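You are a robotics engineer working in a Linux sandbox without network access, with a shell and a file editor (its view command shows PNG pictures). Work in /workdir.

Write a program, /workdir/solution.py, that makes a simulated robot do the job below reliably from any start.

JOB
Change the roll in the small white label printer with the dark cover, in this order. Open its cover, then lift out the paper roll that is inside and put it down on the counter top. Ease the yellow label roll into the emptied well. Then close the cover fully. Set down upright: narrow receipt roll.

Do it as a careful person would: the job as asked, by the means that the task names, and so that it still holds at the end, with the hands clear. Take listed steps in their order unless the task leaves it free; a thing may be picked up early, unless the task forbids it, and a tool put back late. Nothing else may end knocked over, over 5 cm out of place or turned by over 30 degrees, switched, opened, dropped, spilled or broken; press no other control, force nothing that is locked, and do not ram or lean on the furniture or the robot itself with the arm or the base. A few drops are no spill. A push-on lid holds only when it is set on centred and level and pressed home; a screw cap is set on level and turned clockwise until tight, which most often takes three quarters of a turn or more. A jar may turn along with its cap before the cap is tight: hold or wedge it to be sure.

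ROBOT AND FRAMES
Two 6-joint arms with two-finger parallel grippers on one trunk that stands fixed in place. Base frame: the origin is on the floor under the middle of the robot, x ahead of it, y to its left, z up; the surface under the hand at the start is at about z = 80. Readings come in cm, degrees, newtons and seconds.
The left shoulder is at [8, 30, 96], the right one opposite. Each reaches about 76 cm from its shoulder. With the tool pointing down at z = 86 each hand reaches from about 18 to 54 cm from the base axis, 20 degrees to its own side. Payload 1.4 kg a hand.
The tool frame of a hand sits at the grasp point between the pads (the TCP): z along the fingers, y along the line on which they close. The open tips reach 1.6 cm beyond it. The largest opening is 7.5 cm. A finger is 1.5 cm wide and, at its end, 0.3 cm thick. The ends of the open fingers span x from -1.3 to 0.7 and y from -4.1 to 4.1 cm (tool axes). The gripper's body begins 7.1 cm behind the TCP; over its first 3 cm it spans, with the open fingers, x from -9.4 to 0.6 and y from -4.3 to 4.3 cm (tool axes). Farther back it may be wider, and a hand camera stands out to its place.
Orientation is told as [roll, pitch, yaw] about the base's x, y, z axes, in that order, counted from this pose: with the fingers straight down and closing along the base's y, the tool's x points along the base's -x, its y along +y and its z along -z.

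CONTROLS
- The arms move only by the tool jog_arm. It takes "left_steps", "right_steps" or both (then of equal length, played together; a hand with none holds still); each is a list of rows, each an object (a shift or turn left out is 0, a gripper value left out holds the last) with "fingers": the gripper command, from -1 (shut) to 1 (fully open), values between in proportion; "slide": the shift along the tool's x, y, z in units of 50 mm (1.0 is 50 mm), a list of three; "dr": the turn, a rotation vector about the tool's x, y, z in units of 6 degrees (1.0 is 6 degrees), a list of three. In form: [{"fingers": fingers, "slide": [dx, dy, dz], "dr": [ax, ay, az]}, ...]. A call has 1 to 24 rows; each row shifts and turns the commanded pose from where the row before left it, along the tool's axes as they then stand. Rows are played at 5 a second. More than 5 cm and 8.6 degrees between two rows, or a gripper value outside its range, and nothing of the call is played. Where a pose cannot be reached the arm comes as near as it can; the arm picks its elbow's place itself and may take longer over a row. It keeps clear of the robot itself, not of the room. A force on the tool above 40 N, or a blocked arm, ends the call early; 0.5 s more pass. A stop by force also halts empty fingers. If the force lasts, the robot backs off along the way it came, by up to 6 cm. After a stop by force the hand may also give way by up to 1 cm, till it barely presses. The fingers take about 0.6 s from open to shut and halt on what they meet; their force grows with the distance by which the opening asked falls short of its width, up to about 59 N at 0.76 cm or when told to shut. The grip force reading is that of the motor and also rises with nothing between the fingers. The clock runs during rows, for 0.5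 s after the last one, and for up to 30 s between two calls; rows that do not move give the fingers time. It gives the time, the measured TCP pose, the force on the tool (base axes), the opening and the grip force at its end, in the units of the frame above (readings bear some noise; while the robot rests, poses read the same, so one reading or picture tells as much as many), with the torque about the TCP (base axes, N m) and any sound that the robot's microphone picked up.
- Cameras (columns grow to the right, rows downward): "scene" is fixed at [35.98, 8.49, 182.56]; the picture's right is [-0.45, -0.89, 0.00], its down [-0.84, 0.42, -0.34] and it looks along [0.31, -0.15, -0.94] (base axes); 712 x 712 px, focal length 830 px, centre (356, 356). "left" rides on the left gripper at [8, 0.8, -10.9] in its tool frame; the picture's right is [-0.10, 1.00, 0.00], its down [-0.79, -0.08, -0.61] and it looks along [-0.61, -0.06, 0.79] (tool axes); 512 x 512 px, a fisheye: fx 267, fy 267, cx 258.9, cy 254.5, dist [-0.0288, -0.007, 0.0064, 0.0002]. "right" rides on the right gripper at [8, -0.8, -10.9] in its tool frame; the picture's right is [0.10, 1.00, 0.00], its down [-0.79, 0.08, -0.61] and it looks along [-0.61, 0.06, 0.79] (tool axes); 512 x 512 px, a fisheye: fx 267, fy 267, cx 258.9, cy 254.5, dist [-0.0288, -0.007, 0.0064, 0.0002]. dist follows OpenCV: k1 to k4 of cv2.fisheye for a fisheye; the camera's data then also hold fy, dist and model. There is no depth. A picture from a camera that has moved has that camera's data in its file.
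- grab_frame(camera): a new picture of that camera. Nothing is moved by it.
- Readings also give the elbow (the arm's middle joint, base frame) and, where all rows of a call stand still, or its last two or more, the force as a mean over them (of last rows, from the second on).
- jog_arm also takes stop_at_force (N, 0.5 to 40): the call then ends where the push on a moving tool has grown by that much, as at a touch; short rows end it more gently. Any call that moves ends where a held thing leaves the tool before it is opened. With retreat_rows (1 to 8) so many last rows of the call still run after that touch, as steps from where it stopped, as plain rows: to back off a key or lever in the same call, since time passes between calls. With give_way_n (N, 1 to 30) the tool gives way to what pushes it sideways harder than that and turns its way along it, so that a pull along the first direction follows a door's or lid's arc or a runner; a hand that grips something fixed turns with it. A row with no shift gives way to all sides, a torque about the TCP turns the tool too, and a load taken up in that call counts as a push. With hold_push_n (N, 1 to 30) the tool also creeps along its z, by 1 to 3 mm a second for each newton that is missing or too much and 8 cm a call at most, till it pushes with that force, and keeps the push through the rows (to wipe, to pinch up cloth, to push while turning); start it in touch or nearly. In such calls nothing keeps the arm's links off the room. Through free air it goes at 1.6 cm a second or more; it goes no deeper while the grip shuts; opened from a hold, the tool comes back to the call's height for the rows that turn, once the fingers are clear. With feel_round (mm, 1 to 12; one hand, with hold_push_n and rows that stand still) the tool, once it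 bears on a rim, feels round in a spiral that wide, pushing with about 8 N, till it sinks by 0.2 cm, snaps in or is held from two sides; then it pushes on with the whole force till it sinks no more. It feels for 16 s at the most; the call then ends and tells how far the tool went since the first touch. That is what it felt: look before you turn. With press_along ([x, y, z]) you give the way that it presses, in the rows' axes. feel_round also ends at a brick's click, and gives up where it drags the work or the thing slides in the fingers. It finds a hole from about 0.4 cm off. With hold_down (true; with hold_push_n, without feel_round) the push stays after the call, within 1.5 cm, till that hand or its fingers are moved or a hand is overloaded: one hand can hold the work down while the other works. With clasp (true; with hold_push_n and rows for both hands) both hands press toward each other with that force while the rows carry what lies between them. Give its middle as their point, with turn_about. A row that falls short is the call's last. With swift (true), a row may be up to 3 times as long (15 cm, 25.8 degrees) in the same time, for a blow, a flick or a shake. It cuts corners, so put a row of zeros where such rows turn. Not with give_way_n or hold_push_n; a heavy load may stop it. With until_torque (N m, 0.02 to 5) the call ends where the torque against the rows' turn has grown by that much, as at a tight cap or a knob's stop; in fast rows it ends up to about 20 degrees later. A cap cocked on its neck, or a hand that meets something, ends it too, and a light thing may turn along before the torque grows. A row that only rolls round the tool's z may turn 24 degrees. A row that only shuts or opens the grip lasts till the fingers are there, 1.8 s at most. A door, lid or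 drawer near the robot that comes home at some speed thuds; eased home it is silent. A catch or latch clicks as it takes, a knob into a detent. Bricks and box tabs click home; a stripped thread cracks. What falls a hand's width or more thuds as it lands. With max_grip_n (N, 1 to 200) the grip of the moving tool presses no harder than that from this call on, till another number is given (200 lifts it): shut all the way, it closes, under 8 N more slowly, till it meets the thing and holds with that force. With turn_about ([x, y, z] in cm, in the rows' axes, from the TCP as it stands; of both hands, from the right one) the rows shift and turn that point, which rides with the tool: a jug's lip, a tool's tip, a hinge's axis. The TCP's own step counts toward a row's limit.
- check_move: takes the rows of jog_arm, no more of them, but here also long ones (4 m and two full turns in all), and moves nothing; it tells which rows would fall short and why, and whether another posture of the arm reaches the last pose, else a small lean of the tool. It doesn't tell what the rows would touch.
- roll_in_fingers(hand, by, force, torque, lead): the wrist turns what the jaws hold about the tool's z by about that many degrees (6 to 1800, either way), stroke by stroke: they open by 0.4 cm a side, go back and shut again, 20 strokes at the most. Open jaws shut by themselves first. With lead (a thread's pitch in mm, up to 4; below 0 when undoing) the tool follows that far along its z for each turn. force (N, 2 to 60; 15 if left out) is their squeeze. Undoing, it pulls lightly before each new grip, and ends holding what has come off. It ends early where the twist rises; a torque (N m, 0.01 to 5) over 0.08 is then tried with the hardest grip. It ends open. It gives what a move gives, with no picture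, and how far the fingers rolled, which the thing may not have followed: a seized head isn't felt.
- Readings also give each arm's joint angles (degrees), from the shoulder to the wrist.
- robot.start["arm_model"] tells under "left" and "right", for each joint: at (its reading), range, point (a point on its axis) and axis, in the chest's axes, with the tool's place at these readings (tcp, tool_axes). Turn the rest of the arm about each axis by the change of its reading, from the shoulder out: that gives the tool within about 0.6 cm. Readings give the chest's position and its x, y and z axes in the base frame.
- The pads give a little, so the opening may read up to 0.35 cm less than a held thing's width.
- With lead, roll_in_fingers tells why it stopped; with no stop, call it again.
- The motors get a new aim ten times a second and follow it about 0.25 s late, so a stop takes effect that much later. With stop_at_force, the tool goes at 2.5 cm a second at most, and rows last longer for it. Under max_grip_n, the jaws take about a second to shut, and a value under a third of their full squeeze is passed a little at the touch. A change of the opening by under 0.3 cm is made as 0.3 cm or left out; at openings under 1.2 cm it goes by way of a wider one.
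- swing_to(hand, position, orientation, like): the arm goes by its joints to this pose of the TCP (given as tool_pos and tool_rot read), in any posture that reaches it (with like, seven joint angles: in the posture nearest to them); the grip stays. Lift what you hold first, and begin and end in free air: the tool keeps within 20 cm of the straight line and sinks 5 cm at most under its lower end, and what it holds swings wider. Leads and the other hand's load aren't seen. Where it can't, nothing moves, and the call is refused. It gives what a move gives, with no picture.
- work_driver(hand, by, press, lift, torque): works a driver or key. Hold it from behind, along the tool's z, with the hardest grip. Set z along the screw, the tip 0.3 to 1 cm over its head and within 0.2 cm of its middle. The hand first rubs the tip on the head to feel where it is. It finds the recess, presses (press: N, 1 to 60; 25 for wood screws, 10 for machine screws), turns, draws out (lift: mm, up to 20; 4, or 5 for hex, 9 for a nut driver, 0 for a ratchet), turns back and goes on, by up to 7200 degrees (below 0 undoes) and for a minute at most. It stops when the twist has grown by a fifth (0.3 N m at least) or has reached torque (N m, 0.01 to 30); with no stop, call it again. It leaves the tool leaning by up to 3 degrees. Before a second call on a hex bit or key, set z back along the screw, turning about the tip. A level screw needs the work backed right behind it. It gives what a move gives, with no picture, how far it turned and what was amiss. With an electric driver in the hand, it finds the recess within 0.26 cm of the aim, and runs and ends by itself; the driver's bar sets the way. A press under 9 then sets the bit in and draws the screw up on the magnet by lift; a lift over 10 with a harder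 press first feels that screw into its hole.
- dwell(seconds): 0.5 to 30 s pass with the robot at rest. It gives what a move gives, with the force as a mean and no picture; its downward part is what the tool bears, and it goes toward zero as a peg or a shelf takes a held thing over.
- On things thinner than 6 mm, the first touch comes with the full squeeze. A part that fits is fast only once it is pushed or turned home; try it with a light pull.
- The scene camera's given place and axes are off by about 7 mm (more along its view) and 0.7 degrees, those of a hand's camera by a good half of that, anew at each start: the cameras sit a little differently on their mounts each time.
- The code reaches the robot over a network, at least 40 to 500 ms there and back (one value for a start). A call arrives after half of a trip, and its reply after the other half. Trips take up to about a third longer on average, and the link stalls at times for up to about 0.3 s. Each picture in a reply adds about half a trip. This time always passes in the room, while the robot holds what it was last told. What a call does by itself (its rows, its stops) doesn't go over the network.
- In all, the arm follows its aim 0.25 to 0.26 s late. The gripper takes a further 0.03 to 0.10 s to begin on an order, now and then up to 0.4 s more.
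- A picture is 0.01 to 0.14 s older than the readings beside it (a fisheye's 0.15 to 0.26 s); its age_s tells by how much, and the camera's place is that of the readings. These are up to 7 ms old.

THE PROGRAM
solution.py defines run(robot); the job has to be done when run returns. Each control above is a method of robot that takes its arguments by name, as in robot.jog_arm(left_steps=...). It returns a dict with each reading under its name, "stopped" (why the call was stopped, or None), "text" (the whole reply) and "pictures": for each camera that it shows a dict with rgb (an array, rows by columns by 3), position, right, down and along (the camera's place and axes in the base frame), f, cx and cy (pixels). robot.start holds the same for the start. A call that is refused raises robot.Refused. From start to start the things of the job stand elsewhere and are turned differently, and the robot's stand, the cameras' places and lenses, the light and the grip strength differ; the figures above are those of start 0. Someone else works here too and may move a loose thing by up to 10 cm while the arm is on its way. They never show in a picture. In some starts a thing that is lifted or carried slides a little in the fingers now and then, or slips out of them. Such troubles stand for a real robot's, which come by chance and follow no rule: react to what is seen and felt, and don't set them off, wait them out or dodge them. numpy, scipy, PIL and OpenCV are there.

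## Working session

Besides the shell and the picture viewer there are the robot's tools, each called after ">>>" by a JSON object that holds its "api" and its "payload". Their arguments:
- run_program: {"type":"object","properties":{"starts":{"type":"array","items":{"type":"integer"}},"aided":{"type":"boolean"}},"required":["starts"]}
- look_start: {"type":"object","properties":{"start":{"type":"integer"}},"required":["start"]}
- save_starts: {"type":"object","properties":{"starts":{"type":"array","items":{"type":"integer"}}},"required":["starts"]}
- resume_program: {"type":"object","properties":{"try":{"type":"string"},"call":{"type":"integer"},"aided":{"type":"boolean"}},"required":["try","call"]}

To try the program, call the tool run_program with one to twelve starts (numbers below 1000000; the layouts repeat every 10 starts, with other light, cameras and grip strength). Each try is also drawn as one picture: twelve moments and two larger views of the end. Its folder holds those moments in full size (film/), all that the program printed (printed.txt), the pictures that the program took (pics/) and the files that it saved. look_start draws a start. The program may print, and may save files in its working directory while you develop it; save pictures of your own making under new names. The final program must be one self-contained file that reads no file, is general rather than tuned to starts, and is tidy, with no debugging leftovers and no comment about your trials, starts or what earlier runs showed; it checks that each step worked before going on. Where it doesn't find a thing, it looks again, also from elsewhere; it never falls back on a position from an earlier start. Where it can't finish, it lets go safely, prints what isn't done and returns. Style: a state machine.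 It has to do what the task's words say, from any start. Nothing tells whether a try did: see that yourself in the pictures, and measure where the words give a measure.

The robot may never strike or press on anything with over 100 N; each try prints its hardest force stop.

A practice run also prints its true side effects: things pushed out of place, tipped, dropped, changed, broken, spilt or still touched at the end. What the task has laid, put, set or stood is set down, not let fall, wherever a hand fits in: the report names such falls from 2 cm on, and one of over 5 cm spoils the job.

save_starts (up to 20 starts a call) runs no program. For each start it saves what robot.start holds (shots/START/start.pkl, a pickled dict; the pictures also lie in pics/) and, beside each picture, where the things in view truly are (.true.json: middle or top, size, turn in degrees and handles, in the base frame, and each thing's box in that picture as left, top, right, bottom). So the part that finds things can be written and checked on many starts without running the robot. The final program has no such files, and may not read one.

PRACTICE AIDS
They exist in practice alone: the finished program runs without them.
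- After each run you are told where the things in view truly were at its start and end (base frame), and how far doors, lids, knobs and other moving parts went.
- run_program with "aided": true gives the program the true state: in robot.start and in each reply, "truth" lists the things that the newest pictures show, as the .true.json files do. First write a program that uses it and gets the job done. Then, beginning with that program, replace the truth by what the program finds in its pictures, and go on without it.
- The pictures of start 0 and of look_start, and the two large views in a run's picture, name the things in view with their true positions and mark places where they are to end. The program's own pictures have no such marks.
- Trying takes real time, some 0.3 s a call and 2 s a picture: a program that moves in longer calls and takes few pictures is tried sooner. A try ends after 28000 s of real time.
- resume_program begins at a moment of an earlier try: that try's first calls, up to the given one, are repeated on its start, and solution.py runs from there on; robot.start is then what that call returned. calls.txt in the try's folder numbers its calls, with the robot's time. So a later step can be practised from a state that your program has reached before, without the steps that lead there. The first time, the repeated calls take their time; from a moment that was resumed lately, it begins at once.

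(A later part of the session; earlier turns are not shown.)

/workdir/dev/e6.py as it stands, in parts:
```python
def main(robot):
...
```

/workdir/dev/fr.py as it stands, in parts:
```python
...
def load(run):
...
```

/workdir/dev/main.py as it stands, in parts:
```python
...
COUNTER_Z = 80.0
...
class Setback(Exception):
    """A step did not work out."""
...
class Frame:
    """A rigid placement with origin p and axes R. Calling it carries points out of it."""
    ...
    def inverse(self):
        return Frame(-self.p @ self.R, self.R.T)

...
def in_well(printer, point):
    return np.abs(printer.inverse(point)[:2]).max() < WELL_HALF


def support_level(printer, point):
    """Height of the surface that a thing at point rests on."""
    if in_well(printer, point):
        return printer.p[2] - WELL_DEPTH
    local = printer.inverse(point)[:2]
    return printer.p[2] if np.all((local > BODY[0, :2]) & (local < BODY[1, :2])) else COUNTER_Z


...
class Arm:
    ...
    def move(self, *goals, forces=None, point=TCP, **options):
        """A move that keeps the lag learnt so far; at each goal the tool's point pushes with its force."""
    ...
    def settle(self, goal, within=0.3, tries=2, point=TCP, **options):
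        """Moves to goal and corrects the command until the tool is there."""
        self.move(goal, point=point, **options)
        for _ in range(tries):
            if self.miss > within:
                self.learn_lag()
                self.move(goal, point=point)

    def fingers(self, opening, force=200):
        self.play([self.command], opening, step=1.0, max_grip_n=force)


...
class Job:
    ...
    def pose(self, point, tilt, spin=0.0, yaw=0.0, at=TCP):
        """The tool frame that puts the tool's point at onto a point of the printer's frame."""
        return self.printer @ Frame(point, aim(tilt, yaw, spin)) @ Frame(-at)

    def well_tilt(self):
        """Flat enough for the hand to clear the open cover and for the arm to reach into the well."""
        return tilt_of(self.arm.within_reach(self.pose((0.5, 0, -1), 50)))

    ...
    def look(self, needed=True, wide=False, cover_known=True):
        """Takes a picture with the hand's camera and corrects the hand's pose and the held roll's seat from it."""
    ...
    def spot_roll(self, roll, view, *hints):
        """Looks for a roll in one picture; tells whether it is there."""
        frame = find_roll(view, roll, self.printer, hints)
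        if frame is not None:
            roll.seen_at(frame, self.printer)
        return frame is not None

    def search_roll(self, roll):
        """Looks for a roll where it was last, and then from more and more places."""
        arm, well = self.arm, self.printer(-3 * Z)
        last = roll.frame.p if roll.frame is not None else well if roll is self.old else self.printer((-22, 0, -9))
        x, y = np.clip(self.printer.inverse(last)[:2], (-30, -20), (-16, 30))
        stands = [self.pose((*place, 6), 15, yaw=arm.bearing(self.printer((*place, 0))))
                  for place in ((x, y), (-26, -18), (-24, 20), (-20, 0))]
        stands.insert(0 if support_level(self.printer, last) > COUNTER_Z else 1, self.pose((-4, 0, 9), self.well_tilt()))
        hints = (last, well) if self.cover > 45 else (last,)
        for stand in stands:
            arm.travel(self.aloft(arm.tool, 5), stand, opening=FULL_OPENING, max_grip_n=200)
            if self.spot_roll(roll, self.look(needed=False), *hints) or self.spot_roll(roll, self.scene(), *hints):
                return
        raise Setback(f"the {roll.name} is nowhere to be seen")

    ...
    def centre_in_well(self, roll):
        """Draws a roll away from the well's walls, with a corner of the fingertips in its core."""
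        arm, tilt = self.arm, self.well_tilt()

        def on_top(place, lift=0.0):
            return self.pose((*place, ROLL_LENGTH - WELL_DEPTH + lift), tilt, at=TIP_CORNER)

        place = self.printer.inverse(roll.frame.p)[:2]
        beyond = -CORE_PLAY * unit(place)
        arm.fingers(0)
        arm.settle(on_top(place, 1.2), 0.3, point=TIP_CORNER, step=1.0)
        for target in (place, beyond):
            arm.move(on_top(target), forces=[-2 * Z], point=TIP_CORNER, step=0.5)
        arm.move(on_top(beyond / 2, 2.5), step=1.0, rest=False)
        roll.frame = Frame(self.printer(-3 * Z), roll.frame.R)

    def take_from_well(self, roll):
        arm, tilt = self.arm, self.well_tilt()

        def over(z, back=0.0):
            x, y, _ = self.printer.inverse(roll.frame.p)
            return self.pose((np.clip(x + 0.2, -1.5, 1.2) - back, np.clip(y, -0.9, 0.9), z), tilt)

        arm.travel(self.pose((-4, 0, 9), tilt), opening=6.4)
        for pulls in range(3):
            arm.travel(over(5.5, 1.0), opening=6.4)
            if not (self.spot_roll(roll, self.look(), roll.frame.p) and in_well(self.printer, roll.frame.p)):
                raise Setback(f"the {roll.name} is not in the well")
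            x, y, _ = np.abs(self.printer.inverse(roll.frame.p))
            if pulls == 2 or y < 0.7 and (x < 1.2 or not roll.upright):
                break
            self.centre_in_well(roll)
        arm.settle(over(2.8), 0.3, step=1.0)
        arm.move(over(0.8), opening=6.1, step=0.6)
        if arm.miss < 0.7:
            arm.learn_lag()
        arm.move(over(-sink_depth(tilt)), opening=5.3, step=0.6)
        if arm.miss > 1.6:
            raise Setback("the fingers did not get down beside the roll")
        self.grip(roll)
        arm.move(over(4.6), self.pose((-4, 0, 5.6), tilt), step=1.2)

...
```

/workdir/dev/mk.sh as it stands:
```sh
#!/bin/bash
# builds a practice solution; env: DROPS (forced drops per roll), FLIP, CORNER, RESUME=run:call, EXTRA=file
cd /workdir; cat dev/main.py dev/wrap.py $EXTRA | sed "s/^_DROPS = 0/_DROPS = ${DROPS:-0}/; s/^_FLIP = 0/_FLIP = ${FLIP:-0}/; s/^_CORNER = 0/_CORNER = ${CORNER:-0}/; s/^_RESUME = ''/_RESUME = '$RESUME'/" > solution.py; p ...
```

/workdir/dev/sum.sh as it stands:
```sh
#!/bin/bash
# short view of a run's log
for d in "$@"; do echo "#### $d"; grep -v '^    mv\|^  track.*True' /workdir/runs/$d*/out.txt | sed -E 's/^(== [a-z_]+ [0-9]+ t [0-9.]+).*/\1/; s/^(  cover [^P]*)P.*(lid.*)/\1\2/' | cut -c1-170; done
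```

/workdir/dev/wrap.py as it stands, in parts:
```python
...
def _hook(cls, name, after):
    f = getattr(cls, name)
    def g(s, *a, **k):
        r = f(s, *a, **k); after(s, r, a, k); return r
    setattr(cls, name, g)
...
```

>>> {"api": "run_program", "payload": {"starts": [50,72,82,57,48], "aided": true}}

```text
start 50: the program ran to its end; ended at 275 s after 157 calls; force stops 0; side effects: none; picture: runs/033_start50/film.png
truly, at the start (base frame, cm): label printer lid middle [65.6, -15.6, 92.2], turned to -0.0 degrees (shut 0.0, open 79.0); narrow receipt roll middle [67.0, -15.6, 88.2], turned 90.0 degrees; sales counter top top [59.5, 25.0, 80.0], turned -90.0 degrees; yellow label roll middle [38.4, -23.1, 82.2], turned -30.0 degrees; label printer well top [67.0, -15.6, 86.0], turned -90.0 degrees; bundle of void invoices middle [38.5, 37.0, 80.3], turned -90.0 degrees; label printer print key middle [60.8, -26.4, 91.7], slid to -0.0 (shut 0.0, open 0.4); label printer middle [67.0, -20.0, 85.5], turned -90.0 degrees; fresh ribbon cassette middle [35.5, -59.0, 81.4], turned -90.0 degrees; label printer power switch middle [72.5, -27.9, 91.5], turned to -7.0 degrees (shut -7.0, open 7.0); banknote counter start key middle [64.3, 52.6, 95.7], slid to -0.0 (shut 0.0, open 0.4); sales counter third upper drawer middle [42.9, -8.5, 61.9], slid to 0.0 (shut 0.0, open 28.5); wad of banknotes middle [37.5, 63.0, 80.5], turned -90.0 degrees; uv note checker power switch middle [74.7, 28.0, 94.5], turned to -7.0 degrees (shut -7.0, open 7.0); uv note checker middle [71.8, 35.0, 87.0], turned -90.0 degrees; receipt printer lid middle [71.1, 11.9, 90.2], turned to -0.0 degrees (shut 0.0, open 79.0)
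truly, at the end (base frame, cm): label printer lid middle [65.6, -15.6, 92.2], turned to -0.0 degrees (shut 0.0, open 79.0); narrow receipt roll middle [50.5, -5.4, 82.2], turned 62.0 degrees; sales counter top top [59.5, 25.0, 80.0], turned -90.0 degrees; yellow label roll middle [67.3, -15.5, 88.2], turned -38.0 degrees; label printer well top [67.0, -15.5, 86.0], turned -90.0 degrees; bundle of void invoices middle [38.5, 37.0, 80.3], turned -90.0 degrees; receipt printer print key middle [67.3, 2.1, 89.7], slid to -0.0 (shut 0.0, open 0.4); label printer print key middle [60.8, -26.4, 91.8], slid to -0.0 (shut 0.0, open 0.4); label printer middle [67.0, -20.0, 85.5], turned -90.0 degrees; receipt printer lid middle [71.1, 11.9, 90.2], turned to -0.0 degrees (shut 0.0, open 79.0); receipt printer power switch middle [77.0, 0.6, 89.5], turned to -7.0 degrees (shut -7.0, open 7.0); receipt printer middle [72.5, 8.0, 84.5], turned -90.0 degrees; label printer power switch middle [72.5, -27.9, 91.5], turned to -7.0 degrees (shut -7.0, open 7.0); banknote counter start key middle [64.3, 52.6, 95.7], slid to -0.0 (shut 0.0, open 0.4); wad of banknotes middle [37.5, 63.0, 80.5], turned -90.0 degrees; uv note checker power switch middle [74.7, 28.0, 94.5], turned to -7.0 degrees (shut -7.0, open 7.0)
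truly, parts that move: label printer lid turns from 0 (shut) to 79 (open) degrees: -0 at the start, -0 to 83 on the way, -0 at the end; label printer print key slides from 0 (shut) to 4 (open) mm: -0 at the start, -0 to -0 on the way, -0 at the end; label printer power switch turns from -7 (shut) to 7 (open) degrees: -7 at the start, -7 to -7 on the way, -7 at the end; banknote counter start key slides from 0 (shut) to 4 (open) mm: -0 at the start, -0 to -0 on the way, -0 at the end; sales counter third upper drawer slides from 0 (shut) to 285 (open) mm: 0 at the start, 0 to 0 on the way, 0 at the end; uv note checker power switch turns from -7 (shut) to 7 (open) degrees: -7 at the start, -7 to -7 on the way, -7 at the end; receipt printer lid turns from 0 (shut) to 79 (open) degrees: -0 at the start, -0 to -0 on the way, -0 at the end; dot matrix invoice printer lid turns from 0 (shut) to 79 (open) degrees: -0 at the start, -0 to -0 on the way, -0 at the end
stand_roll: the move was cut short (injected drop)
recover: the old roll is not in the fingers
load_roll: the move was cut short (injected drop)
recover: the yellow roll is not in the fingers
The roll is changed and the cover is shut.

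start 72: the program ran to its end; ended at 499 s after 282 calls; force stops 0; side effects: none; picture: runs/033_start72/film.png
truly, at the start (base frame, cm): label printer lid middle [70.6, -10.6, 92.2], turned to -0.0 degrees (shut 0.0, open 79.0); narrow receipt roll middle [72.0, -10.6, 88.2], turned 90.0 degrees; sales counter top top [64.5, 30.0, 80.0], turned -90.0 degrees; yellow label roll middle [42.8, -16.3, 82.2], turned -121.0 degrees; bundle of void invoices middle [43.5, 42.0, 80.3], turned -90.0 degrees; fresh ribbon cassette middle [40.5, -54.0, 81.4], turned -90.0 degrees; label printer print key middle [65.8, -21.4, 91.7], slid to -0.0 (shut 0.0, open 0.4); label printer middle [72.0, -15.0, 85.5], turned -90.0 degrees; sales counter third upper drawer middle [47.9, -3.5, 61.9], slid to 0.0 (shut 0.0, open 28.5); label printer power switch middle [77.5, -22.9, 91.5], turned to -7.0 degrees (shut -7.0, open 7.0); receipt printer lid middle [76.1, 16.9, 90.2], turned to -0.0 degrees (shut 0.0, open 79.0); wad of banknotes middle [42.5, 68.0, 80.5], turned -90.0 degrees; receipt printer print key middle [72.3, 7.1, 89.7], slid to -0.0 (shut 0.0, open 0.4); uv note checker power switch middle [79.7, 33.0, 94.5], turned to -7.0 degrees (shut -7.0, open 7.0); dot matrix invoice printer lid middle [75.8, -47.8, 95.0], turned to -0.0 degrees (shut 0.0, open 79.0); banknote counter start key middle [69.3, 57.6, 95.7], slid to -0.0 (shut 0.0, open 0.4)
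truly, at the end (base frame, cm): label printer lid middle [70.6, -10.5, 92.2], turned to -0.0 degrees (shut 0.0, open 79.0); narrow receipt roll middle [54.8, -0.3, 82.2], turned 96.0 degrees; sales counter top top [64.5, 30.0, 80.0], turned -90.0 degrees; yellow label roll middle [72.7, -10.3, 88.2], turned -154.0 degrees; bundle of void invoices middle [43.5, 42.0, 80.3], turned -90.0 degrees; receipt printer print key middle [72.3, 7.1, 89.7], slid to -0.0 (shut 0.0, open 0.4); label printer print key middle [65.8, -21.4, 91.8], slid to -0.0 (shut 0.0, open 0.4); label printer middle [72.0, -15.0, 85.5], turned -90.0 degrees; receipt printer lid middle [76.1, 16.9, 90.2], turned to -0.0 degrees (shut 0.0, open 79.0); receipt printer power switch middle [82.0, 5.6, 89.5], turned to -7.0 degrees (shut -7.0, open 7.0); receipt printer middle [77.5, 13.0, 84.5], turned -90.0 degrees; label printer power switch middle [77.5, -22.9, 91.5], turned to -7.0 degrees (shut -7.0, open 7.0); sales counter third upper drawer middle [47.9, -3.5, 61.9], slid to 0.0 (shut 0.0, open 28.5); wad of banknotes middle [42.5, 68.0, 80.5], turned -90.0 degrees; uv note checker power switch middle [79.7, 33.0, 94.5], turned to -7.0 degrees (shut -7.0, open 7.0); banknote counter start key middle [69.3, 57.6, 95.7], slid to -0.0 (shut 0.0, open 0.4)
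truly, parts that move: label printer lid turns from 0 (shut) to 79 (open) degrees: -0 at the start, -0 to 82.9 on the way, -0 at the end; label printer print key slides from 0 (shut) to 4 (open) mm: -0 at the start, -0 to -0 on the way, -0 at the end; sales counter third upper drawer slides from 0 (shut) to 285 (open) mm: 0 at the start, 0 to 0 on the way, 0 at the end; label printer power switch turns from -7 (shut) to 7 (open) degrees: -7 at the start, -7 to -7 on the way, -7 at the end; receipt printer lid turns from 0 (shut) to 79 (open) degrees: -0 at the start, -0 to -0 on the way, -0 at the end; receipt printer print key slides from 0 (shut) to 4 (open) mm: -0 at the start, -0 to -0 on the way, -0 at the end; uv note checker power switch turns from -7 (shut) to 7 (open) degrees: -7 at the start, -7 to -7 on the way, -7 at the end; dot matrix invoice printer lid turns from 0 (shut) to 79 (open) degrees: -0 at the start, -0 to -0 on the way, -0 at the end
stand_roll: the move was cut short (injected drop)
recover: the old roll is not in the fingers
load_roll: the move was cut short (injected drop)
recover: the yellow roll is not in the fingers
take_roll: the move was cut short (stopped in row 5 (right hand): the held thing left the tool; the commanded pose is now the measured one)
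recover: the yellow roll is not in the fingers
The roll is changed and the cover is shut.

start 82: the program ran to its end; ended at 324 s after 205 calls; force stops 0; side effects: receipt printer roll tipped; receipt printer roll was dropped, not set down; narrow receipt roll was let fall 5 cm into its place; picture: runs/033_start82/film.png
truly, at the start (base frame, cm): label printer lid middle [70.6, -10.6, 92.2], turned to -0.0 degrees (shut 0.0, open 79.0); narrow receipt roll middle [72.0, -10.6, 88.2], turned 90.0 degrees; sales counter top top [64.5, 30.0, 80.0], turned -90.0 degrees; yellow label roll middle [42.8, -16.3, 82.2], turned -121.0 degrees; bundle of void invoices middle [43.5, 42.0, 80.3], turned -90.0 degrees; fresh ribbon cassette middle [40.5, -54.0, 81.4], turned -90.0 degrees; label printer print key middle [65.8, -21.4, 91.7], slid to -0.0 (shut 0.0, open 0.4); label printer middle [72.0, -15.0, 85.5], turned -90.0 degrees; sales counter third upper drawer middle [47.9, -3.5, 61.9], slid to 0.0 (shut 0.0, open 28.5); wad of banknotes middle [42.5, 68.0, 80.5], turned -90.0 degrees; receipt printer lid middle [76.1, 16.9, 90.2], turned to -0.0 degrees (shut 0.0, open 79.0); receipt printer print key middle [72.3, 7.1, 89.7], slid to -0.0 (shut 0.0, open 0.4); uv note checker power switch middle [79.7, 33.0, 94.5], turned to -7.0 degrees (shut -7.0, open 7.0); dot matrix invoice printer lid middle [75.8, -47.8, 95.0], turned to -0.0 degrees (shut 0.0, open 79.0); banknote counter start key middle [69.3, 57.6, 95.7], slid to -0.0 (shut 0.0, open 0.4); uv note checker middle [76.8, 40.0, 87.0], turned -90.0 degrees
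truly, at the end (base frame, cm): label printer lid middle [77.3, -10.5, 98.7], turned to 83.3 degrees (shut 0.0, open 79.0); narrow receipt roll middle [70.4, -12.9, 88.0], turned 85.0 degrees; sales counter top top [64.5, 30.0, 80.0], turned -90.0 degrees; yellow label roll middle [42.8, -16.3, 82.2], turned -121.0 degrees; label printer well top [72.0, -10.5, 86.0], turned -90.0 degrees; bundle of void invoices middle [43.5, 42.0, 80.3], turned -90.0 degrees; label printer print key middle [65.8, -21.4, 91.8], slid to -0.0 (shut 0.0, open 0.4); label printer power switch middle [77.5, -22.9, 91.5], turned to -7.0 degrees (shut -7.0, open 7.0); label printer middle [72.0, -15.0, 85.5], turned -90.0 degrees; receipt printer print key middle [72.3, 7.1, 89.7], slid to -0.0 (shut 0.0, open 0.4); receipt printer power switch middle [82.0, 5.6, 89.5], turned to -7.0 degrees (shut -7.0, open 7.0); dot matrix invoice printer lid middle [75.8, -47.8, 95.0], turned to -0.0 degrees (shut 0.0, open 79.0); label printer cord middle [89.6, -21.3, 83.7]; label printer plug middle [97.6, -21.0, 93.0], turned -90.0 degrees; wad of banknotes middle [42.5, 68.0, 80.5], turned -90.0 degrees; receipt printer lid middle [76.1, 16.9, 90.2], turned to -0.0 degrees (shut 0.0, open 79.0)
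truly, parts that move: label printer lid turns from 0 (shut) to 79 (open) degrees: -0 at the start, -0 to 83.4 on the way, 83.3 at the end; label printer print key slides from 0 (shut) to 4 (open) mm: -0 at the start, -0 to -0 on the way, -0 at the end; sales counter third upper drawer slides from 0 (shut) to 285 (open) mm: 0 at the start, 0 to 0 on the way, 0 at the end; receipt printer lid turns from 0 (shut) to 79 (open) degrees: -0 at the start, -0 to -0 on the way, -0 at the end; receipt printer print key slides from 0 (shut) to 4 (open) mm: -0 at the start, -0 to -0 on the way, -0 at the end; uv note checker power switch turns from -7 (shut) to 7 (open) degrees: -7 at the start, -7 to -7 on the way, -7 at the end; dot matrix invoice printer lid turns from 0 (shut) to 79 (open) degrees: -0 at the start, -0 to -0 on the way, -0 at the end; banknote counter start key slides from 0 (shut) to 4 (open) mm: -0 at the start, -0 to -0 on the way, -0 at the end
stand_roll: the move was cut short (injected drop)
recover: the old roll is not in the fingers
take_roll: the old roll is not in the well
take_roll: the old roll is not in the well
take_roll: the old roll is nowhere to be seen
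take_roll: the old roll is nowhere to be seen
take_roll: the old roll is nowhere to be seen
take_roll: the old roll is not in the well
take_roll: the old roll is nowhere to be seen
Not done: stand the old roll on the counter; put the yellow roll into the well; close the cover

start 57: the program ran to its end; ended at 369 s after 189 calls; force stops 0; side effects: none; picture: runs/033_start57/film.png
truly, at the start (base frame, cm): label printer lid middle [60.6, -20.6, 92.2], turned to -0.0 degrees (shut 0.0, open 79.0); narrow receipt roll middle [62.0, -20.6, 88.2], turned 90.0 degrees; sales counter top top [54.5, 20.0, 80.0], turned -90.0 degrees; yellow label roll middle [32.9, -24.2, 82.2], turned 13.0 degrees; label printer well top [62.0, -20.6, 86.0], turned -90.0 degrees; bundle of void invoices middle [33.5, 32.0, 80.3], turned -90.0 degrees; label printer print key middle [55.8, -31.4, 91.7], slid to -0.0 (shut 0.0, open 0.4); label printer middle [62.0, -25.0, 85.5], turned -90.0 degrees; banknote counter start key middle [59.3, 47.6, 95.7], slid to -0.0 (shut 0.0, open 0.4); label printer power switch middle [67.5, -32.9, 91.5], turned to -7.0 degrees (shut -7.0, open 7.0); wad of banknotes middle [32.5, 58.0, 80.5], turned -90.0 degrees; uv note checker middle [66.8, 30.0, 87.0], turned -90.0 degrees; uv note checker power switch middle [69.7, 23.0, 94.5], turned to -7.0 degrees (shut -7.0, open 7.0); receipt printer lid middle [66.1, 6.9, 90.2], turned to -0.0 degrees (shut 0.0, open 79.0); receipt printer print key middle [62.3, -2.9, 89.7], slid to -0.0 (shut 0.0, open 0.4); fresh ribbon cassette middle [30.5, -64.0, 81.4], turned -90.0 degrees
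truly, at the end (base frame, cm): label printer lid middle [60.6, -20.5, 92.2], turned to -0.0 degrees (shut 0.0, open 79.0); narrow receipt roll middle [45.0, -8.5, 82.2], turned 141.0 degrees; sales counter top top [54.5, 20.0, 80.0], turned -90.0 degrees; label printer well top [62.0, -20.5, 86.0], turned -90.0 degrees; bundle of void invoices middle [33.5, 32.0, 80.3], turned -90.0 degrees; receipt printer print key middle [62.3, -2.9, 89.7], slid to -0.0 (shut 0.0, open 0.4); label printer print key middle [55.8, -31.4, 91.8], slid to -0.0 (shut 0.0, open 0.4); banknote counter start key middle [59.3, 47.6, 95.7], slid to -0.0 (shut 0.0, open 0.4); label printer middle [62.0, -25.0, 85.5], turned -90.0 degrees; receipt printer lid middle [66.1, 6.9, 90.2], turned to -0.0 degrees (shut 0.0, open 79.0); receipt printer power switch middle [72.0, -4.4, 89.5], turned to -7.0 degrees (shut -7.0, open 7.0); receipt printer middle [67.5, 3.0, 84.5], turned -90.0 degrees; wad of banknotes middle [32.5, 58.0, 80.5], turned -90.0 degrees; uv note checker middle [66.8, 30.0, 87.0], turned -90.0 degrees; uv note checker power switch middle [69.7, 23.0, 94.5], turned to -7.0 degrees (shut -7.0, open 7.0); label printer power switch middle [67.5, -32.9, 91.5], turned to -7.0 degrees (shut -7.0, open 7.0)
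truly, parts that move: label printer lid turns from 0 (shut) to 79 (open) degrees: -0 at the start, -0 to 83.8 on the way, -0 at the end; label printer print key slides from 0 (shut) to 4 (open) mm: -0 at the start, -0 to -0 on the way, -0 at the end; banknote counter start key slides from 0 (shut) to 4 (open) mm: -0 at the start, -0 to -0 on the way, -0 at the end; label printer power switch turns from -7 (shut) to 7 (open) degrees: -7 at the start, -7 to -7 on the way, -7 at the end; uv note checker power switch turns from -7 (shut) to 7 (open) degrees: -7 at the start, -7 to -7 on the way, -7 at the end; receipt printer lid turns from 0 (shut) to 79 (open) degrees: -0 at the start, -0 to -0 on the way, -0 at the end; receipt printer print key slides from 0 (shut) to 4 (open) mm: -0 at the start, -0 to -0 on the way, -0 at the end; receipt printer power switch turns from -7 (shut) to 7 (open) degrees: -7 at the start, -7 to -7 on the way, -7 at the end
stand_roll: the move was cut short (injected drop)
recover: the old roll is not in the fingers
load_roll: the move was cut short (injected drop)
recover: the yellow roll is not in the fingers
The roll is changed and the cover is shut.

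start 48: the program ran to its end; ended at 273 s after 149 calls; force stops 0; side effects: none; picture: runs/033_start48/film.png
truly, at the start (base frame, cm): label printer lid middle [60.6, -20.6, 92.2], turned to -0.0 degrees (shut 0.0, open 79.0); narrow receipt roll middle [62.0, -20.6, 88.2], turned 90.0 degrees; sales counter top top [54.5, 20.0, 80.0], turned -90.0 degrees; yellow label roll middle [47.6, -30.2, 82.2], turned 14.0 degrees; label printer well top [62.0, -20.6, 86.0], turned -90.0 degrees; bundle of void invoices middle [33.5, 32.0, 80.3], turned -90.0 degrees; label printer print key middle [55.8, -31.4, 91.7], slid to -0.0 (shut 0.0, open 0.4); label printer middle [62.0, -25.0, 85.5], turned -90.0 degrees; banknote counter start key middle [59.3, 47.6, 95.7], slid to -0.0 (shut 0.0, open 0.4); label printer power switch middle [67.5, -32.9, 91.5], turned to -7.0 degrees (shut -7.0, open 7.0); wad of banknotes middle [32.5, 58.0, 80.5], turned -90.0 degrees; uv note checker middle [66.8, 30.0, 87.0], turned -90.0 degrees; uv note checker power switch middle [69.7, 23.0, 94.5], turned to -7.0 degrees (shut -7.0, open 7.0); receipt printer lid middle [66.1, 6.9, 90.2], turned to -0.0 degrees (shut 0.0, open 79.0); receipt printer print key middle [62.3, -2.9, 89.7], slid to -0.0 (shut 0.0, open 0.4); fresh ribbon cassette middle [30.5, -64.0, 81.4], turned -90.0 degrees
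truly, at the end (base frame, cm): label printer lid middle [60.6, -20.6, 92.2], turned to -0.0 degrees (shut 0.0, open 79.0); narrow receipt roll middle [41.6, -9.7, 82.2], turned -130.0 degrees; sales counter top top [54.5, 20.0, 80.0], turned -90.0 degrees; yellow label roll middle [62.5, -20.5, 88.2], turned -3.0 degrees; label printer well top [62.0, -20.6, 86.0], turned -90.0 degrees; bundle of void invoices middle [33.5, 32.0, 80.3], turned -90.0 degrees; receipt printer print key middle [62.3, -2.9, 89.7], slid to -0.0 (shut 0.0, open 0.4); label printer print key middle [55.8, -31.4, 91.8], slid to -0.0 (shut 0.0, open 0.4); banknote counter start key middle [59.3, 47.6, 95.7], slid to -0.0 (shut 0.0, open 0.4); label printer middle [62.0, -25.0, 85.5], turned -90.0 degrees; wad of banknotes middle [32.5, 58.0, 80.5], turned -90.0 degrees; uv note checker middle [66.8, 30.0, 87.0], turned -90.0 degrees; uv note checker power switch middle [69.7, 23.0, 94.5], turned to -7.0 degrees (shut -7.0, open 7.0); receipt printer lid middle [66.1, 6.9, 90.2], turned to -0.0 degrees (shut 0.0, open 79.0); receipt printer power switch middle [72.0, -4.4, 89.5], turned to -7.0 degrees (shut -7.0, open 7.0); receipt printer middle [67.5, 3.0, 84.5], turned -90.0 degrees
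truly, parts that move: label printer lid turns from 0 (shut) to 79 (open) degrees: -0 at the start, -0 to 82.9 on the way, -0 at the end; label printer print key slides from 0 (shut) to 4 (open) mm: -0 at the start, -0 to -0 on the way, -0 at the end; banknote counter start key slides from 0 (shut) to 4 (open) mm: -0 at the start, -0 to -0 on the way, -0 at the end; label printer power switch turns from -7 (shut) to 7 (open) degrees: -7 at the start, -7 to -7 on the way, -7 at the end; uv note checker power switch turns from -7 (shut) to 7 (open) degrees: -7 at the start, -7 to -7 on the way, -7 at the end; receipt printer lid turns from 0 (shut) to 79 (open) degrees: -0 at the start, -0 to -0 on the way, -0 at the end; receipt printer print key slides from 0 (shut) to 4 (open) mm: -0 at the start, -0 to -0 on the way, -0 at the end; dot matrix invoice printer lid turns from 0 (shut) to 79 (open) degrees: -0 at the start, -0 to -0 on the way, -0 at the end
stand_roll: the move was cut short (injected drop)
recover: the old roll is not in the fingers
load_roll: the move was cut short (injected drop)
recover: the yellow roll is not in the fingers
The roll is changed and the cover is shut.
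```

```bash
cd /workdir; dev/sum.sh 033_start82 | sed -n 11,52p; cd dev; cat > t22.py <<'EOF'
from rep import *
run=sys.argv[1];ims=[]
st,calls=pickle.load(open(f'../runs/{run}/rec.pkl','rb'))
for n in map(int,sys.argv[2:]):
    pic=list(calls[n-1][2]['pictures'].values())[0]
    ims.append(cv2.resize((255*(pic['rgb'][:,:,::-1]/255.)**.7).astype('u1'),(512,512)))
cv2.imwrite('/tmp/a.png',np.hstack(ims))
EOF
```

```text
== stand_roll 44 t 75.4
DROP old roll [-7.0 -0.6 4.7]
PRINT stand_roll: the move was cut short (injected drop)
== recover 45 t 79.5
PRINT recover: the old roll is not in the fingers
== recover 45 t 79.5
== survey 47 t 82.5
  cover 83.2 0.60/42 lid 83.4
== take_roll 52 t 89.0
  spot 54 old roll hand True 1.00/17 [-1.5 -1.6 -2.9] LYING 0 true [-1.6 -1.6 -3.0] tilt 90
  spot 57 old roll hand True 1.00/16 [-1.5 -1.5 -3.0] LYING -3 true [-1.6 -1.6 -3.0] tilt 90
  centred true [-1.6 -1.6 -3.0] tilt 90
  spot 66 old roll hand True 0.73/19 [-1.5 -1.7 -3.0] LYING -2 true [-1.6 -1.6 -3.0] tilt 90
  centred true [-1.6 -1.8 -3.0] tilt 90
  spot 74 old roll hand False 0.71/15 true [-1.6 -1.8 -3.0] tilt 90
PRINT take_roll: the old roll is not in the well
== recover 74 t 126.1
== survey 75 t 128.3
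  cover 83.2 0.60/42 lid 83.3
== take_roll 80 t 135.3
  spot 82 old roll hand True 1.00/17 [-1.4 -1.8 -3.0] LYING -5 true [-1.6 -1.8 -3.0] tilt 90
  spot 85 old roll hand True 1.00/13 [-1.7 -1.8 -2.9] LYING -6 true [-1.6 -1.8 -3.0] tilt 90
  centred true [-1.6 -2.3 -3.0] tilt 90
  spot 94 old roll hand False 0.70/14 true [-1.6 -2.3 -3.0] tilt 90
PRINT take_roll: the old roll is not in the well
== recover 94 t 158.2
== survey 95 t 160.6
  cover 83.2 0.61/43 lid 83.3
== take_roll 100 t 167.7
  spot 102 old roll hand False 0.78/14 true [-1.6 -2.3 -3.0] tilt 90
  spot 103 old roll scene False 0.48/22 true [-1.6 -2.3 -3.0] tilt 90
  spot 105 old roll hand False 0.44/7 true [-1.6 -2.3 -3.0] tilt 90
  spot 106 old roll scene False 0.48/22 true [-1.6 -2.3 -3.0] tilt 90
  spot 108 old roll hand False 0.50/9 true [-1.6 -2.3 -3.0] tilt 90
  spot 109 old roll scene False 0.48/22 true [-1.6 -2.3 -3.0] tilt 90
  spot 111 old roll hand False 0.19/5 true [-1.6 -2.3 -3.0] tilt 90
  spot 112 old roll scene False 0.43/20 true [-1.6 -2.3 -3.0] tilt 90
  spot 114 old roll hand False 0.36/20 true [-1.6 -2.3 -3.0] tilt 90
  spot 115 old roll scene False 0.48/22 true [-1.6 -2.3 -3.0] tilt 90
PRINT take_roll: the old roll is nowhere to be seen
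== recover 115 t 189.2
== survey 116 t 192.0
```

```bash
cd /workdir; python3 - <<'EOF'
s=open('dev/main.py').read()
def rep(a,b):
    global s
    assert s.count(a)==1,(s.count(a),a)
    s=s.replace(a,b)
rep('''        stands.insert(0 if support_level(self.printer, last) > COUNTER_Z else 1, self.pose((-4, 0, 9), self.well_tilt()))
        hints = (last, well) if self.cover > 45 else (last,)
''','''        hints = [last]
        if self.cover > 45:
            first = 0 if support_level(self.printer, last) > COUNTER_Z else 1
            stands[first:first] = self.pose((-4, 0, 9), self.well_tilt()), self.pose((-3, -7, 10), 55, spin=90)
            hints.append(well)
''')
rep('''    def take_from_well(self, roll):
''','''    def sweep_in_well(self, roll):
        """Rolls a lying roll away from the well's sides, between the fingertips."""
        arm, (x, y, z) = self.arm, self.printer.inverse(roll.frame.p)
        goal = self.pose((np.clip(x, -1.5, 1.2), np.clip(y, -0.3, 0.3), -0.1), self.well_tilt())
        arm.settle(goal + 2.5 * Z, 0.3, opening=7.2, step=1.0)
        arm.move(goal, step=0.5)
        arm.fingers(3.5, 6)
        arm.fingers(6.0)
        arm.move(goal + 3 * Z, step=1.0, rest=False)
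        roll.frame = Frame(self.printer((x, 0, z)), roll.frame.R)

    def take_from_well(self, roll):
''')
rep('''            if not (self.spot_roll(roll, self.look(), roll.frame.p) and in_well(self.printer, roll.frame.p)):
                raise Setback(f"the {roll.name} is not in the well")
''','''            seen = self.spot_roll(roll, self.look(), roll.frame.p)
            if roll.upright and not seen or not in_well(self.printer, roll.frame.p):
                raise Setback(f"the {roll.name} is not in the well")
''')
rep('''            self.centre_in_well(roll)
''','''            (self.centre_in_well if roll.upright else self.sweep_in_well)(roll)
''')
rep('"""Draws a roll away from the well\'s walls','"""Draws a standing roll away from the well\'s walls')
open('dev/main.py','w').write(s)
EOF
cat > dev/x_fresh.py <<'EOF'

_FRESH = open('/workdir/dev/fresh.txt').read().strip()
_START = _pk.load(open('/workdir/runs/%s/rec.pkl' % _FRESH, 'rb'))[0]
def _fresh(a, r, *_):
    a.reply = a.robot.r.start; a.command = a.goal = a.reading
_hook(Arm, '__init__', _fresh)
EOF
echo 033_start82 > dev/fresh.txt; sed -n 100,106p runs/033_start82/calls.txt; grep -n "mv 9[5-9]\|mv 10[0-2]" runs/033_start82/out.txt | cut -c1-80; EXTRA=dev/x_fresh.py dev/mk.sh
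```

```text
100 167.7 s jog_arm
101 167.9 s grab_frame
102 170.7 s jog_arm
103 171.0 s grab_frame
104 171.6 s grab_frame
105 174.8 s jog_arm
106 175.1 s grab_frame
125:    mv 95 tcp [-1.1 0.0 10.8] tilt 64 miss [0.0 -0.1 -1.0] dev [-0.0 0.0 0.5
127:    mv 97 tcp [-16.0 -1.9 14.4] tilt 45 miss [0.0 -0.1 -0.4] dev [0.4 0.0 0.
129:    mv 99 tcp [-10.4 -7.0 11.4] tilt 48 miss [0.4 0.0 -0.4] dev [-0.4 0.1 0.
133:    mv 101 tcp [-4.2 -0.1 10.0] tilt 57 miss [0.2 0.1 -1.0] dev [-0.1 -0.2 1
```

>>> {"api": "resume_program", "payload": {"try": "033_start82", "call": 103, "aided": true}}

```text
start 82: the program ran to its end; ended at 543 s after 299 calls; force stops 0; side effects: receipt printer roll tipped; picture: runs/034_start82/film.png
truly, at the start (base frame, cm): label printer lid middle [70.6, -10.6, 92.2], turned to -0.0 degrees (shut 0.0, open 79.0); narrow receipt roll middle [72.0, -10.6, 88.2], turned 90.0 degrees; sales counter top top [64.5, 30.0, 80.0], turned -90.0 degrees; yellow label roll middle [42.8, -16.3, 82.2], turned -121.0 degrees; bundle of void invoices middle [43.5, 42.0, 80.3], turned -90.0 degrees; fresh ribbon cassette middle [40.5, -54.0, 81.4], turned -90.0 degrees; label printer print key middle [65.8, -21.4, 91.7], slid to -0.0 (shut 0.0, open 0.4); label printer middle [72.0, -15.0, 85.5], turned -90.0 degrees; sales counter third upper drawer middle [47.9, -3.5, 61.9], slid to 0.0 (shut 0.0, open 28.5); wad of banknotes middle [42.5, 68.0, 80.5], turned -90.0 degrees; receipt printer lid middle [76.1, 16.9, 90.2], turned to -0.0 degrees (shut 0.0, open 79.0); receipt printer print key middle [72.3, 7.1, 89.7], slid to -0.0 (shut 0.0, open 0.4); uv note checker power switch middle [79.7, 33.0, 94.5], turned to -7.0 degrees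 (shut -7.0, open 7.0); dot matrix invoice printer lid middle [75.8, -47.8, 95.0], turned to -0.0 degrees (shut 0.0, open 79.0); banknote counter start key middle [69.3, 57.6, 95.7], slid to -0.0 (shut 0.0, open 0.4); uv note checker middle [76.8, 40.0, 87.0], turned -90.0 degrees
truly, at the end (base frame, cm): label printer lid middle [70.6, -10.6, 92.2], turned to -0.0 degrees (shut 0.0, open 79.0); narrow receipt roll middle [51.8, -13.5, 82.2], turned 174.0 degrees; sales counter top top [64.5, 30.0, 80.0], turned -90.0 degrees; yellow label roll middle [72.0, -10.5, 88.2], turned -144.0 degrees; bundle of void invoices middle [43.5, 42.0, 80.3], turned -90.0 degrees; label printer print key middle [65.8, -21.4, 91.8], slid to -0.0 (shut 0.0, open 0.4); label printer middle [72.0, -15.0, 85.5], turned -90.0 degrees; label printer power switch middle [77.5, -22.9, 91.5], turned to -7.0 degrees (shut -7.0, open 7.0); receipt printer print key middle [72.3, 7.1, 89.7], slid to -0.0 (shut 0.0, open 0.4); receipt printer lid middle [76.1, 16.9, 90.2], turned to -0.0 degrees (shut 0.0, open 79.0); wad of banknotes middle [42.5, 68.0, 80.5], turned -90.0 degrees; receipt printer power switch middle [82.0, 5.6, 89.5], turned to -7.0 degrees (shut -7.0, open 7.0); sales counter third upper drawer middle [47.9, -3.5, 61.9], slid to 0.0 (shut 0.0, open 28.5); uv note checker power switch middle [79.7, 33.0, 94.5], turned to -7.0 degrees (shut -7.0, open 7.0); banknote counter start key middle [69.3, 57.6, 95.7], slid to -0.0 (shut 0.0, open 0.4); receipt printer middle [77.5, 13.0, 84.5], turned -90.0 degrees
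truly, parts that move: label printer lid turns from 0 (shut) to 79 (open) degrees: -0 at the start, -0 to 83.4 on the way, -0 at the end; label printer print key slides from 0 (shut) to 4 (open) mm: -0 at the start, -0 to -0 on the way, -0 at the end; sales counter third upper drawer slides from 0 (shut) to 285 (open) mm: 0 at the start, 0 to 0 on the way, 0 at the end; receipt printer lid turns from 0 (shut) to 79 (open) degrees: -0 at the start, -0 to -0 on the way, -0 at the end; receipt printer print key slides from 0 (shut) to 4 (open) mm: -0 at the start, -0 to -0 on the way, -0 at the end; uv note checker power switch turns from -7 (shut) to 7 (open) degrees: -7 at the start, -7 to -7 on the way, -7 at the end; dot matrix invoice printer lid turns from 0 (shut) to 79 (open) degrees: -0 at the start, -0 to -0 on the way, -0 at the end; banknote counter start key slides from 0 (shut) to 4 (open) mm: -0 at the start, -0 to -0 on the way, -0 at the end
take_roll: there is no room for the hand at the old roll
stand_roll: the move was cut short (out of reach)
stand_roll: the old roll does not keep its seat in the fingers
stand_roll: the old roll does not keep its seat in the fingers
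The roll is changed and the cover is shut.
```

```bash
cd /workdir; dev/sum.sh 034_start82 | head -120
```

```text
#### 034_start82
== survey 0 t 0
  cover 83.1 0.57/40 lid 83.3
== take_roll 5 t 179.7
  spot 7 old roll hand False 0.80/12 true [-1.6 -2.3 -3.0] tilt 90
  spot 8 old roll scene False 0.48/22 true [-1.6 -2.3 -3.0] tilt 90
  spot 10 old roll hand False 0.65/15 true [-1.6 -2.3 -3.0] tilt 90
  spot 11 old roll scene False 0.48/22 true [-1.6 -2.3 -3.0] tilt 90
  spot 13 old roll hand False 0.15/4 true [-1.6 -2.3 -3.0] tilt 90
  spot 14 old roll scene False 0.43/20 true [-1.6 -2.3 -3.0] tilt 90
  spot 16 old roll hand True 1.00/11 [-4.8 6.9 -8.9] LYING 139 true [-1.6 -2.3 -3.0] tilt 90
PRINT take_roll: there is no room for the hand at the old roll
== recover 16 t 198.1
== survey 17 t 201.8
  cover 83.3 0.70/49 lid 83.3
== take_roll 22 t 209.1
  spot 24 old roll hand False 0.60/12 true [-1.6 -2.3 -3.0] tilt 90
  spot 25 old roll scene False 0.71/10 true [-1.6 -2.3 -3.0] tilt 90
  spot 27 old roll hand True 0.88/14 [-1.7 -2.2 -2.9] LYING 169 true [-1.6 -2.3 -3.0] tilt 90
  spot 30 old roll hand False 0.85/11 true [-1.6 -2.3 -3.0] tilt 90
  spot 38 old roll hand False 1.00/9 true [-1.8 -0.8 -3.0] tilt 90
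== stand_roll 43 t 245.7
  spot 45 yellow roll scene True 0.93/56 [-29.3 -5.8 -8.8] up true [-29.2 -5.8 -8.8] tilt 0
  choose 46 [-22.2 2.4 -8.6] tilt -24 yaw -63
  seat 48 [1.7 -0.0 0.6] 147 -> [2.5 -0.2 1.2] 115 0.90/54 [-23.7 5.2 -5.7] true [-23.6 5.4 -5.0] tilt 136
  choose 54 [-21.6 15.2 -6.7] tilt 24 yaw 37
   ! 55 ["right hand out of reach, approached as far as the arm can: row 9 (row 9: the arm can't take that pose from this posture; short by 0.6 cm and 4.0 degrees)"]
PRINT stand_roll: the move was cut short (out of reach)
== recover 55 t 264.6
== stand_roll 56 t 267.2
  spot 57 yellow roll scene True 0.97/58 [-29.3 -5.8 -8.8] up true [-29.2 -5.8 -8.8] tilt 0
  choose 63 [-21.6 15.2 -6.7] tilt 24 yaw 37
  seat 65 [2.5 -0.2 1.2] 115 -> [2.6 -0.1 1.5] 107 0.92/55 [-23.7 13.9 -5.4] true [-23.7 13.5 -5.6] tilt 84
  choose 74 [-21.3 9.1 -6.6] tilt 18 yaw 31
  seat 76 [2.6 -0.1 1.5] 107 -> [2.5 -0.1 1.5] 107 0.95/57 [-23.5 8.0 -4.6] true [-23.5 8.2 -4.2] tilt 90
  choose 91 [-21.3 7.1 -6.7] tilt 16 yaw 29
  seat 93 [2.5 -0.1 1.5] 107 -> [2.5 -0.0 1.6] 104 0.92/55 [-23.8 5.8 -5.5] true [-23.8 6.0 -5.3] tilt 90
  choose 117 [-21.2 5.0 -6.7] tilt 14 yaw 27
PRINT stand_roll: the old roll does not keep its seat in the fingers
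== recover 117 t 288.9
== stand_roll 118 t 299.9
  spot 119 yellow roll scene True 0.95/57 [-29.3 -5.8 -8.8] up true [-29.2 -5.8 -8.8] tilt 0
  choose 141 [-21.2 5.0 -6.7] tilt 14 yaw 27
  seat 143 [2.5 -0.0 1.6] 104 -> [2.5 -0.0 1.6] 104 0.92/55 [-23.5 4.0 -4.3] true [-23.5 4.3 -4.1] tilt 90
  choose 158 [-21.0 5.5 -6.7] tilt 14 yaw -16
  seat 160 [2.5 -0.0 1.6] 104 -> [2.5 -0.0 1.6] 104 0.98/59 [-23.5 6.0 -3.9] true [-23.4 6.1 -3.9] tilt 89
  choose 176 [-23.2 8.1 -6.7] tilt 14 yaw -266
  seat 178 [2.5 -0.0 1.6] 104 -> [2.6 -0.1 1.5] 103 0.85/51 [-23.5 5.8 -4.1] true [-23.4 5.5 -4.1] tilt 90
  track 178 False 0.94/30 [0.0 -1.8 -0.1 -1.1 1.5 -1.1]
  choose 194 [-23.2 8.1 -6.7] tilt 14 yaw -266
  spot 200 old roll hand True 0.97/58 [-23.0 5.9 -8.8] LYING -84 true [-22.9 6.0 -9.0] tilt 90
== take_roll 200 t 347.0
  spot 202 old roll hand True 0.70/32 [-23.0 6.0 -9.0] LYING -84 true [-22.9 6.0 -9.0] tilt 90
  choose 203 [-23.0 6.0 -8.7] tilt 52 yaw -264
  track 206 False 0.95/19 [-0.1 -1.8 -0.2 -1.2 1.9 -1.3]
  spot 206 old roll hand True 0.95/57 [-22.9 6.0 -8.8] LYING -84 true [-22.9 6.0 -9.0] tilt 90
  track 208 False 0.87/20 [-0.1 -1.8 -0.2 -1.2 1.9 -1.3]
  spot 208 old roll hand True 0.85/51 [-22.9 5.9 -8.8] LYING -84 true [-22.9 6.0 -9.0] tilt 90
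== stand_roll 212 t 368.4
  spot 213 yellow roll scene False 0.58/19 true [-29.2 -5.8 -8.8] tilt 0
  choose 214 [-20.2 -3.4 -8.4] tilt -30 yaw -253
  seat 216 [0.5 -0.0 0.4] 142 -> [0.5 0.0 0.3] 142 1.00/30 [-20.5 -4.1 -3.9] true [-20.0 -4.1 -3.6] tilt 171
  choose 217 [-23.3 4.6 -8.4] tilt -30 yaw -243
  seat 219 [0.5 0.0 0.3] 142 -> [0.5 0.0 0.5] 137 1.00/60 [-23.4 4.0 -3.7] true [-23.2 4.0 -3.8] tilt 168
  choose 220 [-20.2 -3.4 -8.1] tilt -30 yaw -253
  seat 222 [0.5 0.0 0.5] 137 -> [0.5 0.0 0.5] 138 0.92/55 [-20.5 -4.2 -4.1] true [-20.6 -3.9 -4.2] tilt 168
  choose 223 [-23.3 4.6 -8.1] tilt -30 yaw -243
PRINT stand_roll: the old roll does not keep its seat in the fingers
== recover 223 t 391.2
== stand_roll 224 t 397.8
  spot 225 yellow roll scene True 0.88/53 [-29.3 -5.8 -8.8] up true [-29.2 -5.8 -8.8] tilt 0
  choose 226 [-23.3 4.6 -8.1] tilt -30 yaw -243
  seat 228 [0.5 0.0 0.5] 138 -> [0.4 0.0 0.7] 134 0.82/49 [-23.4 4.0 -3.6] true [-23.3 3.9 -3.7] tilt 163
  choose 229 [-20.2 -3.3 -7.8] tilt -30 yaw -253
  seat 231 [0.4 0.0 0.7] 134 -> [0.4 0.0 0.8] 135 0.97/29 [-20.4 -4.0 -3.7] true [-20.5 -3.8 -3.7] tilt 163
  choose 232 [-20.2 -3.3 -7.8] tilt -30 yaw -253
  spot 240 old roll hand True 0.87/52 [-20.2 -2.9 -8.7] up true [-20.2 -2.9 -8.8] tilt 180
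== take_roll 240 t 429.4
  spot 242 yellow roll hand True 0.77/46 [-29.1 -5.7 -8.9] up true [-29.2 -5.8 -8.8] tilt 0
  choose 243 [-28.9 -5.7 -7.4] tilt 54 yaw 19
  spot 246 yellow roll hand True 0.83/50 [-29.0 -5.7 -8.9] up true [-29.2 -5.8 -8.8] tilt 0
  spot 248 yellow roll hand True 0.93/56 [-29.0 -5.7 -9.0] up true [-29.2 -5.8 -8.8] tilt 0
== load_roll 252 t 450.1
  seat 253 [1.7 0.0 0.9] 54 -> [1.8 -0.0 0.8] 53 0.90/38 [-29.6 -6.0 -6.5] true [-29.7 -6.1 -6.3] tilt 2
  seat 255 [1.8 -0.0 0.8] 53 -> [1.8 -0.0 0.8] 53 0.95/40 [-5.2 -0.1 6.6] true [-5.4 0.2 6.8] tilt 1
  seat 259 [1.8 -0.0 0.8] 53 -> None 0.74/31 None true [-0.3 -0.0 1.4] tilt 6
  spot 270 yellow roll hand True 0.90/36 [0.2 0.1 -2.8] up true [0.0 0.1 -2.8] tilt 0
  cover 83.1 0.57/40 lid 83.3
== draw_cover 272 t 483.3
  cover 2.8 0.61/34 lid 2.4
== latch_cover 280 t 508.0
   ! 293 ['heard: click']
  cover 0.3 0.63/36 lid -0.0
== check 296 t 537.5
  spot 298 old roll hand True 0.83/50 [-20.2 -2.9 -8.8] up true [-20.2 -2.9 -8.8] tilt 180
PRINT The roll is changed and the cover is shut.
END P[72.0,-15.0,85.5]/0.0 W[51.8,-13.5,82.2]/180 Y[72.0,-10.5,88.2]/0 lid -0.0 cpu 70 calls 299
```

```bash
cd /workdir/dev; cat > t24.py <<'EOF'
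from rep import *
run=sys.argv[1];ims=[]
st,calls=pickle.load(open(f'../runs/{run}/rec.pkl','rb'))
for n in map(int,sys.argv[2:]):
    pic=list(calls[n-1][2]['pictures'].values())[0]
    ims.append(cv2.resize(pic['rgb'][:,:,::-1].copy(),(640,640),interpolation=cv2.INTER_CUBIC))
cv2.imwrite('/tmp/a.png',np.hstack(ims))
EOF
python3 t24.py 034_start82 7 10 30; grep -n "track 1[0-3] \|track 2[4-9] " ../runs/034_start82/out.txt
```

```text
13:  track 10 True 0.77/147 [0.3 -1.5 -1.1 0.5 2.6 -1.3]
17:  track 13 True 0.98/185 [0.0 -1.8 -0.4 -0.7 2.4 -1.7]
34:  track 24 True 0.88/161 [0.0 -1.9 -0.5 -1.0 2.4 -1.6]
38:  track 27 True 0.87/141 [0.2 -1.4 -0.9 0.1 2.4 -0.9]
```

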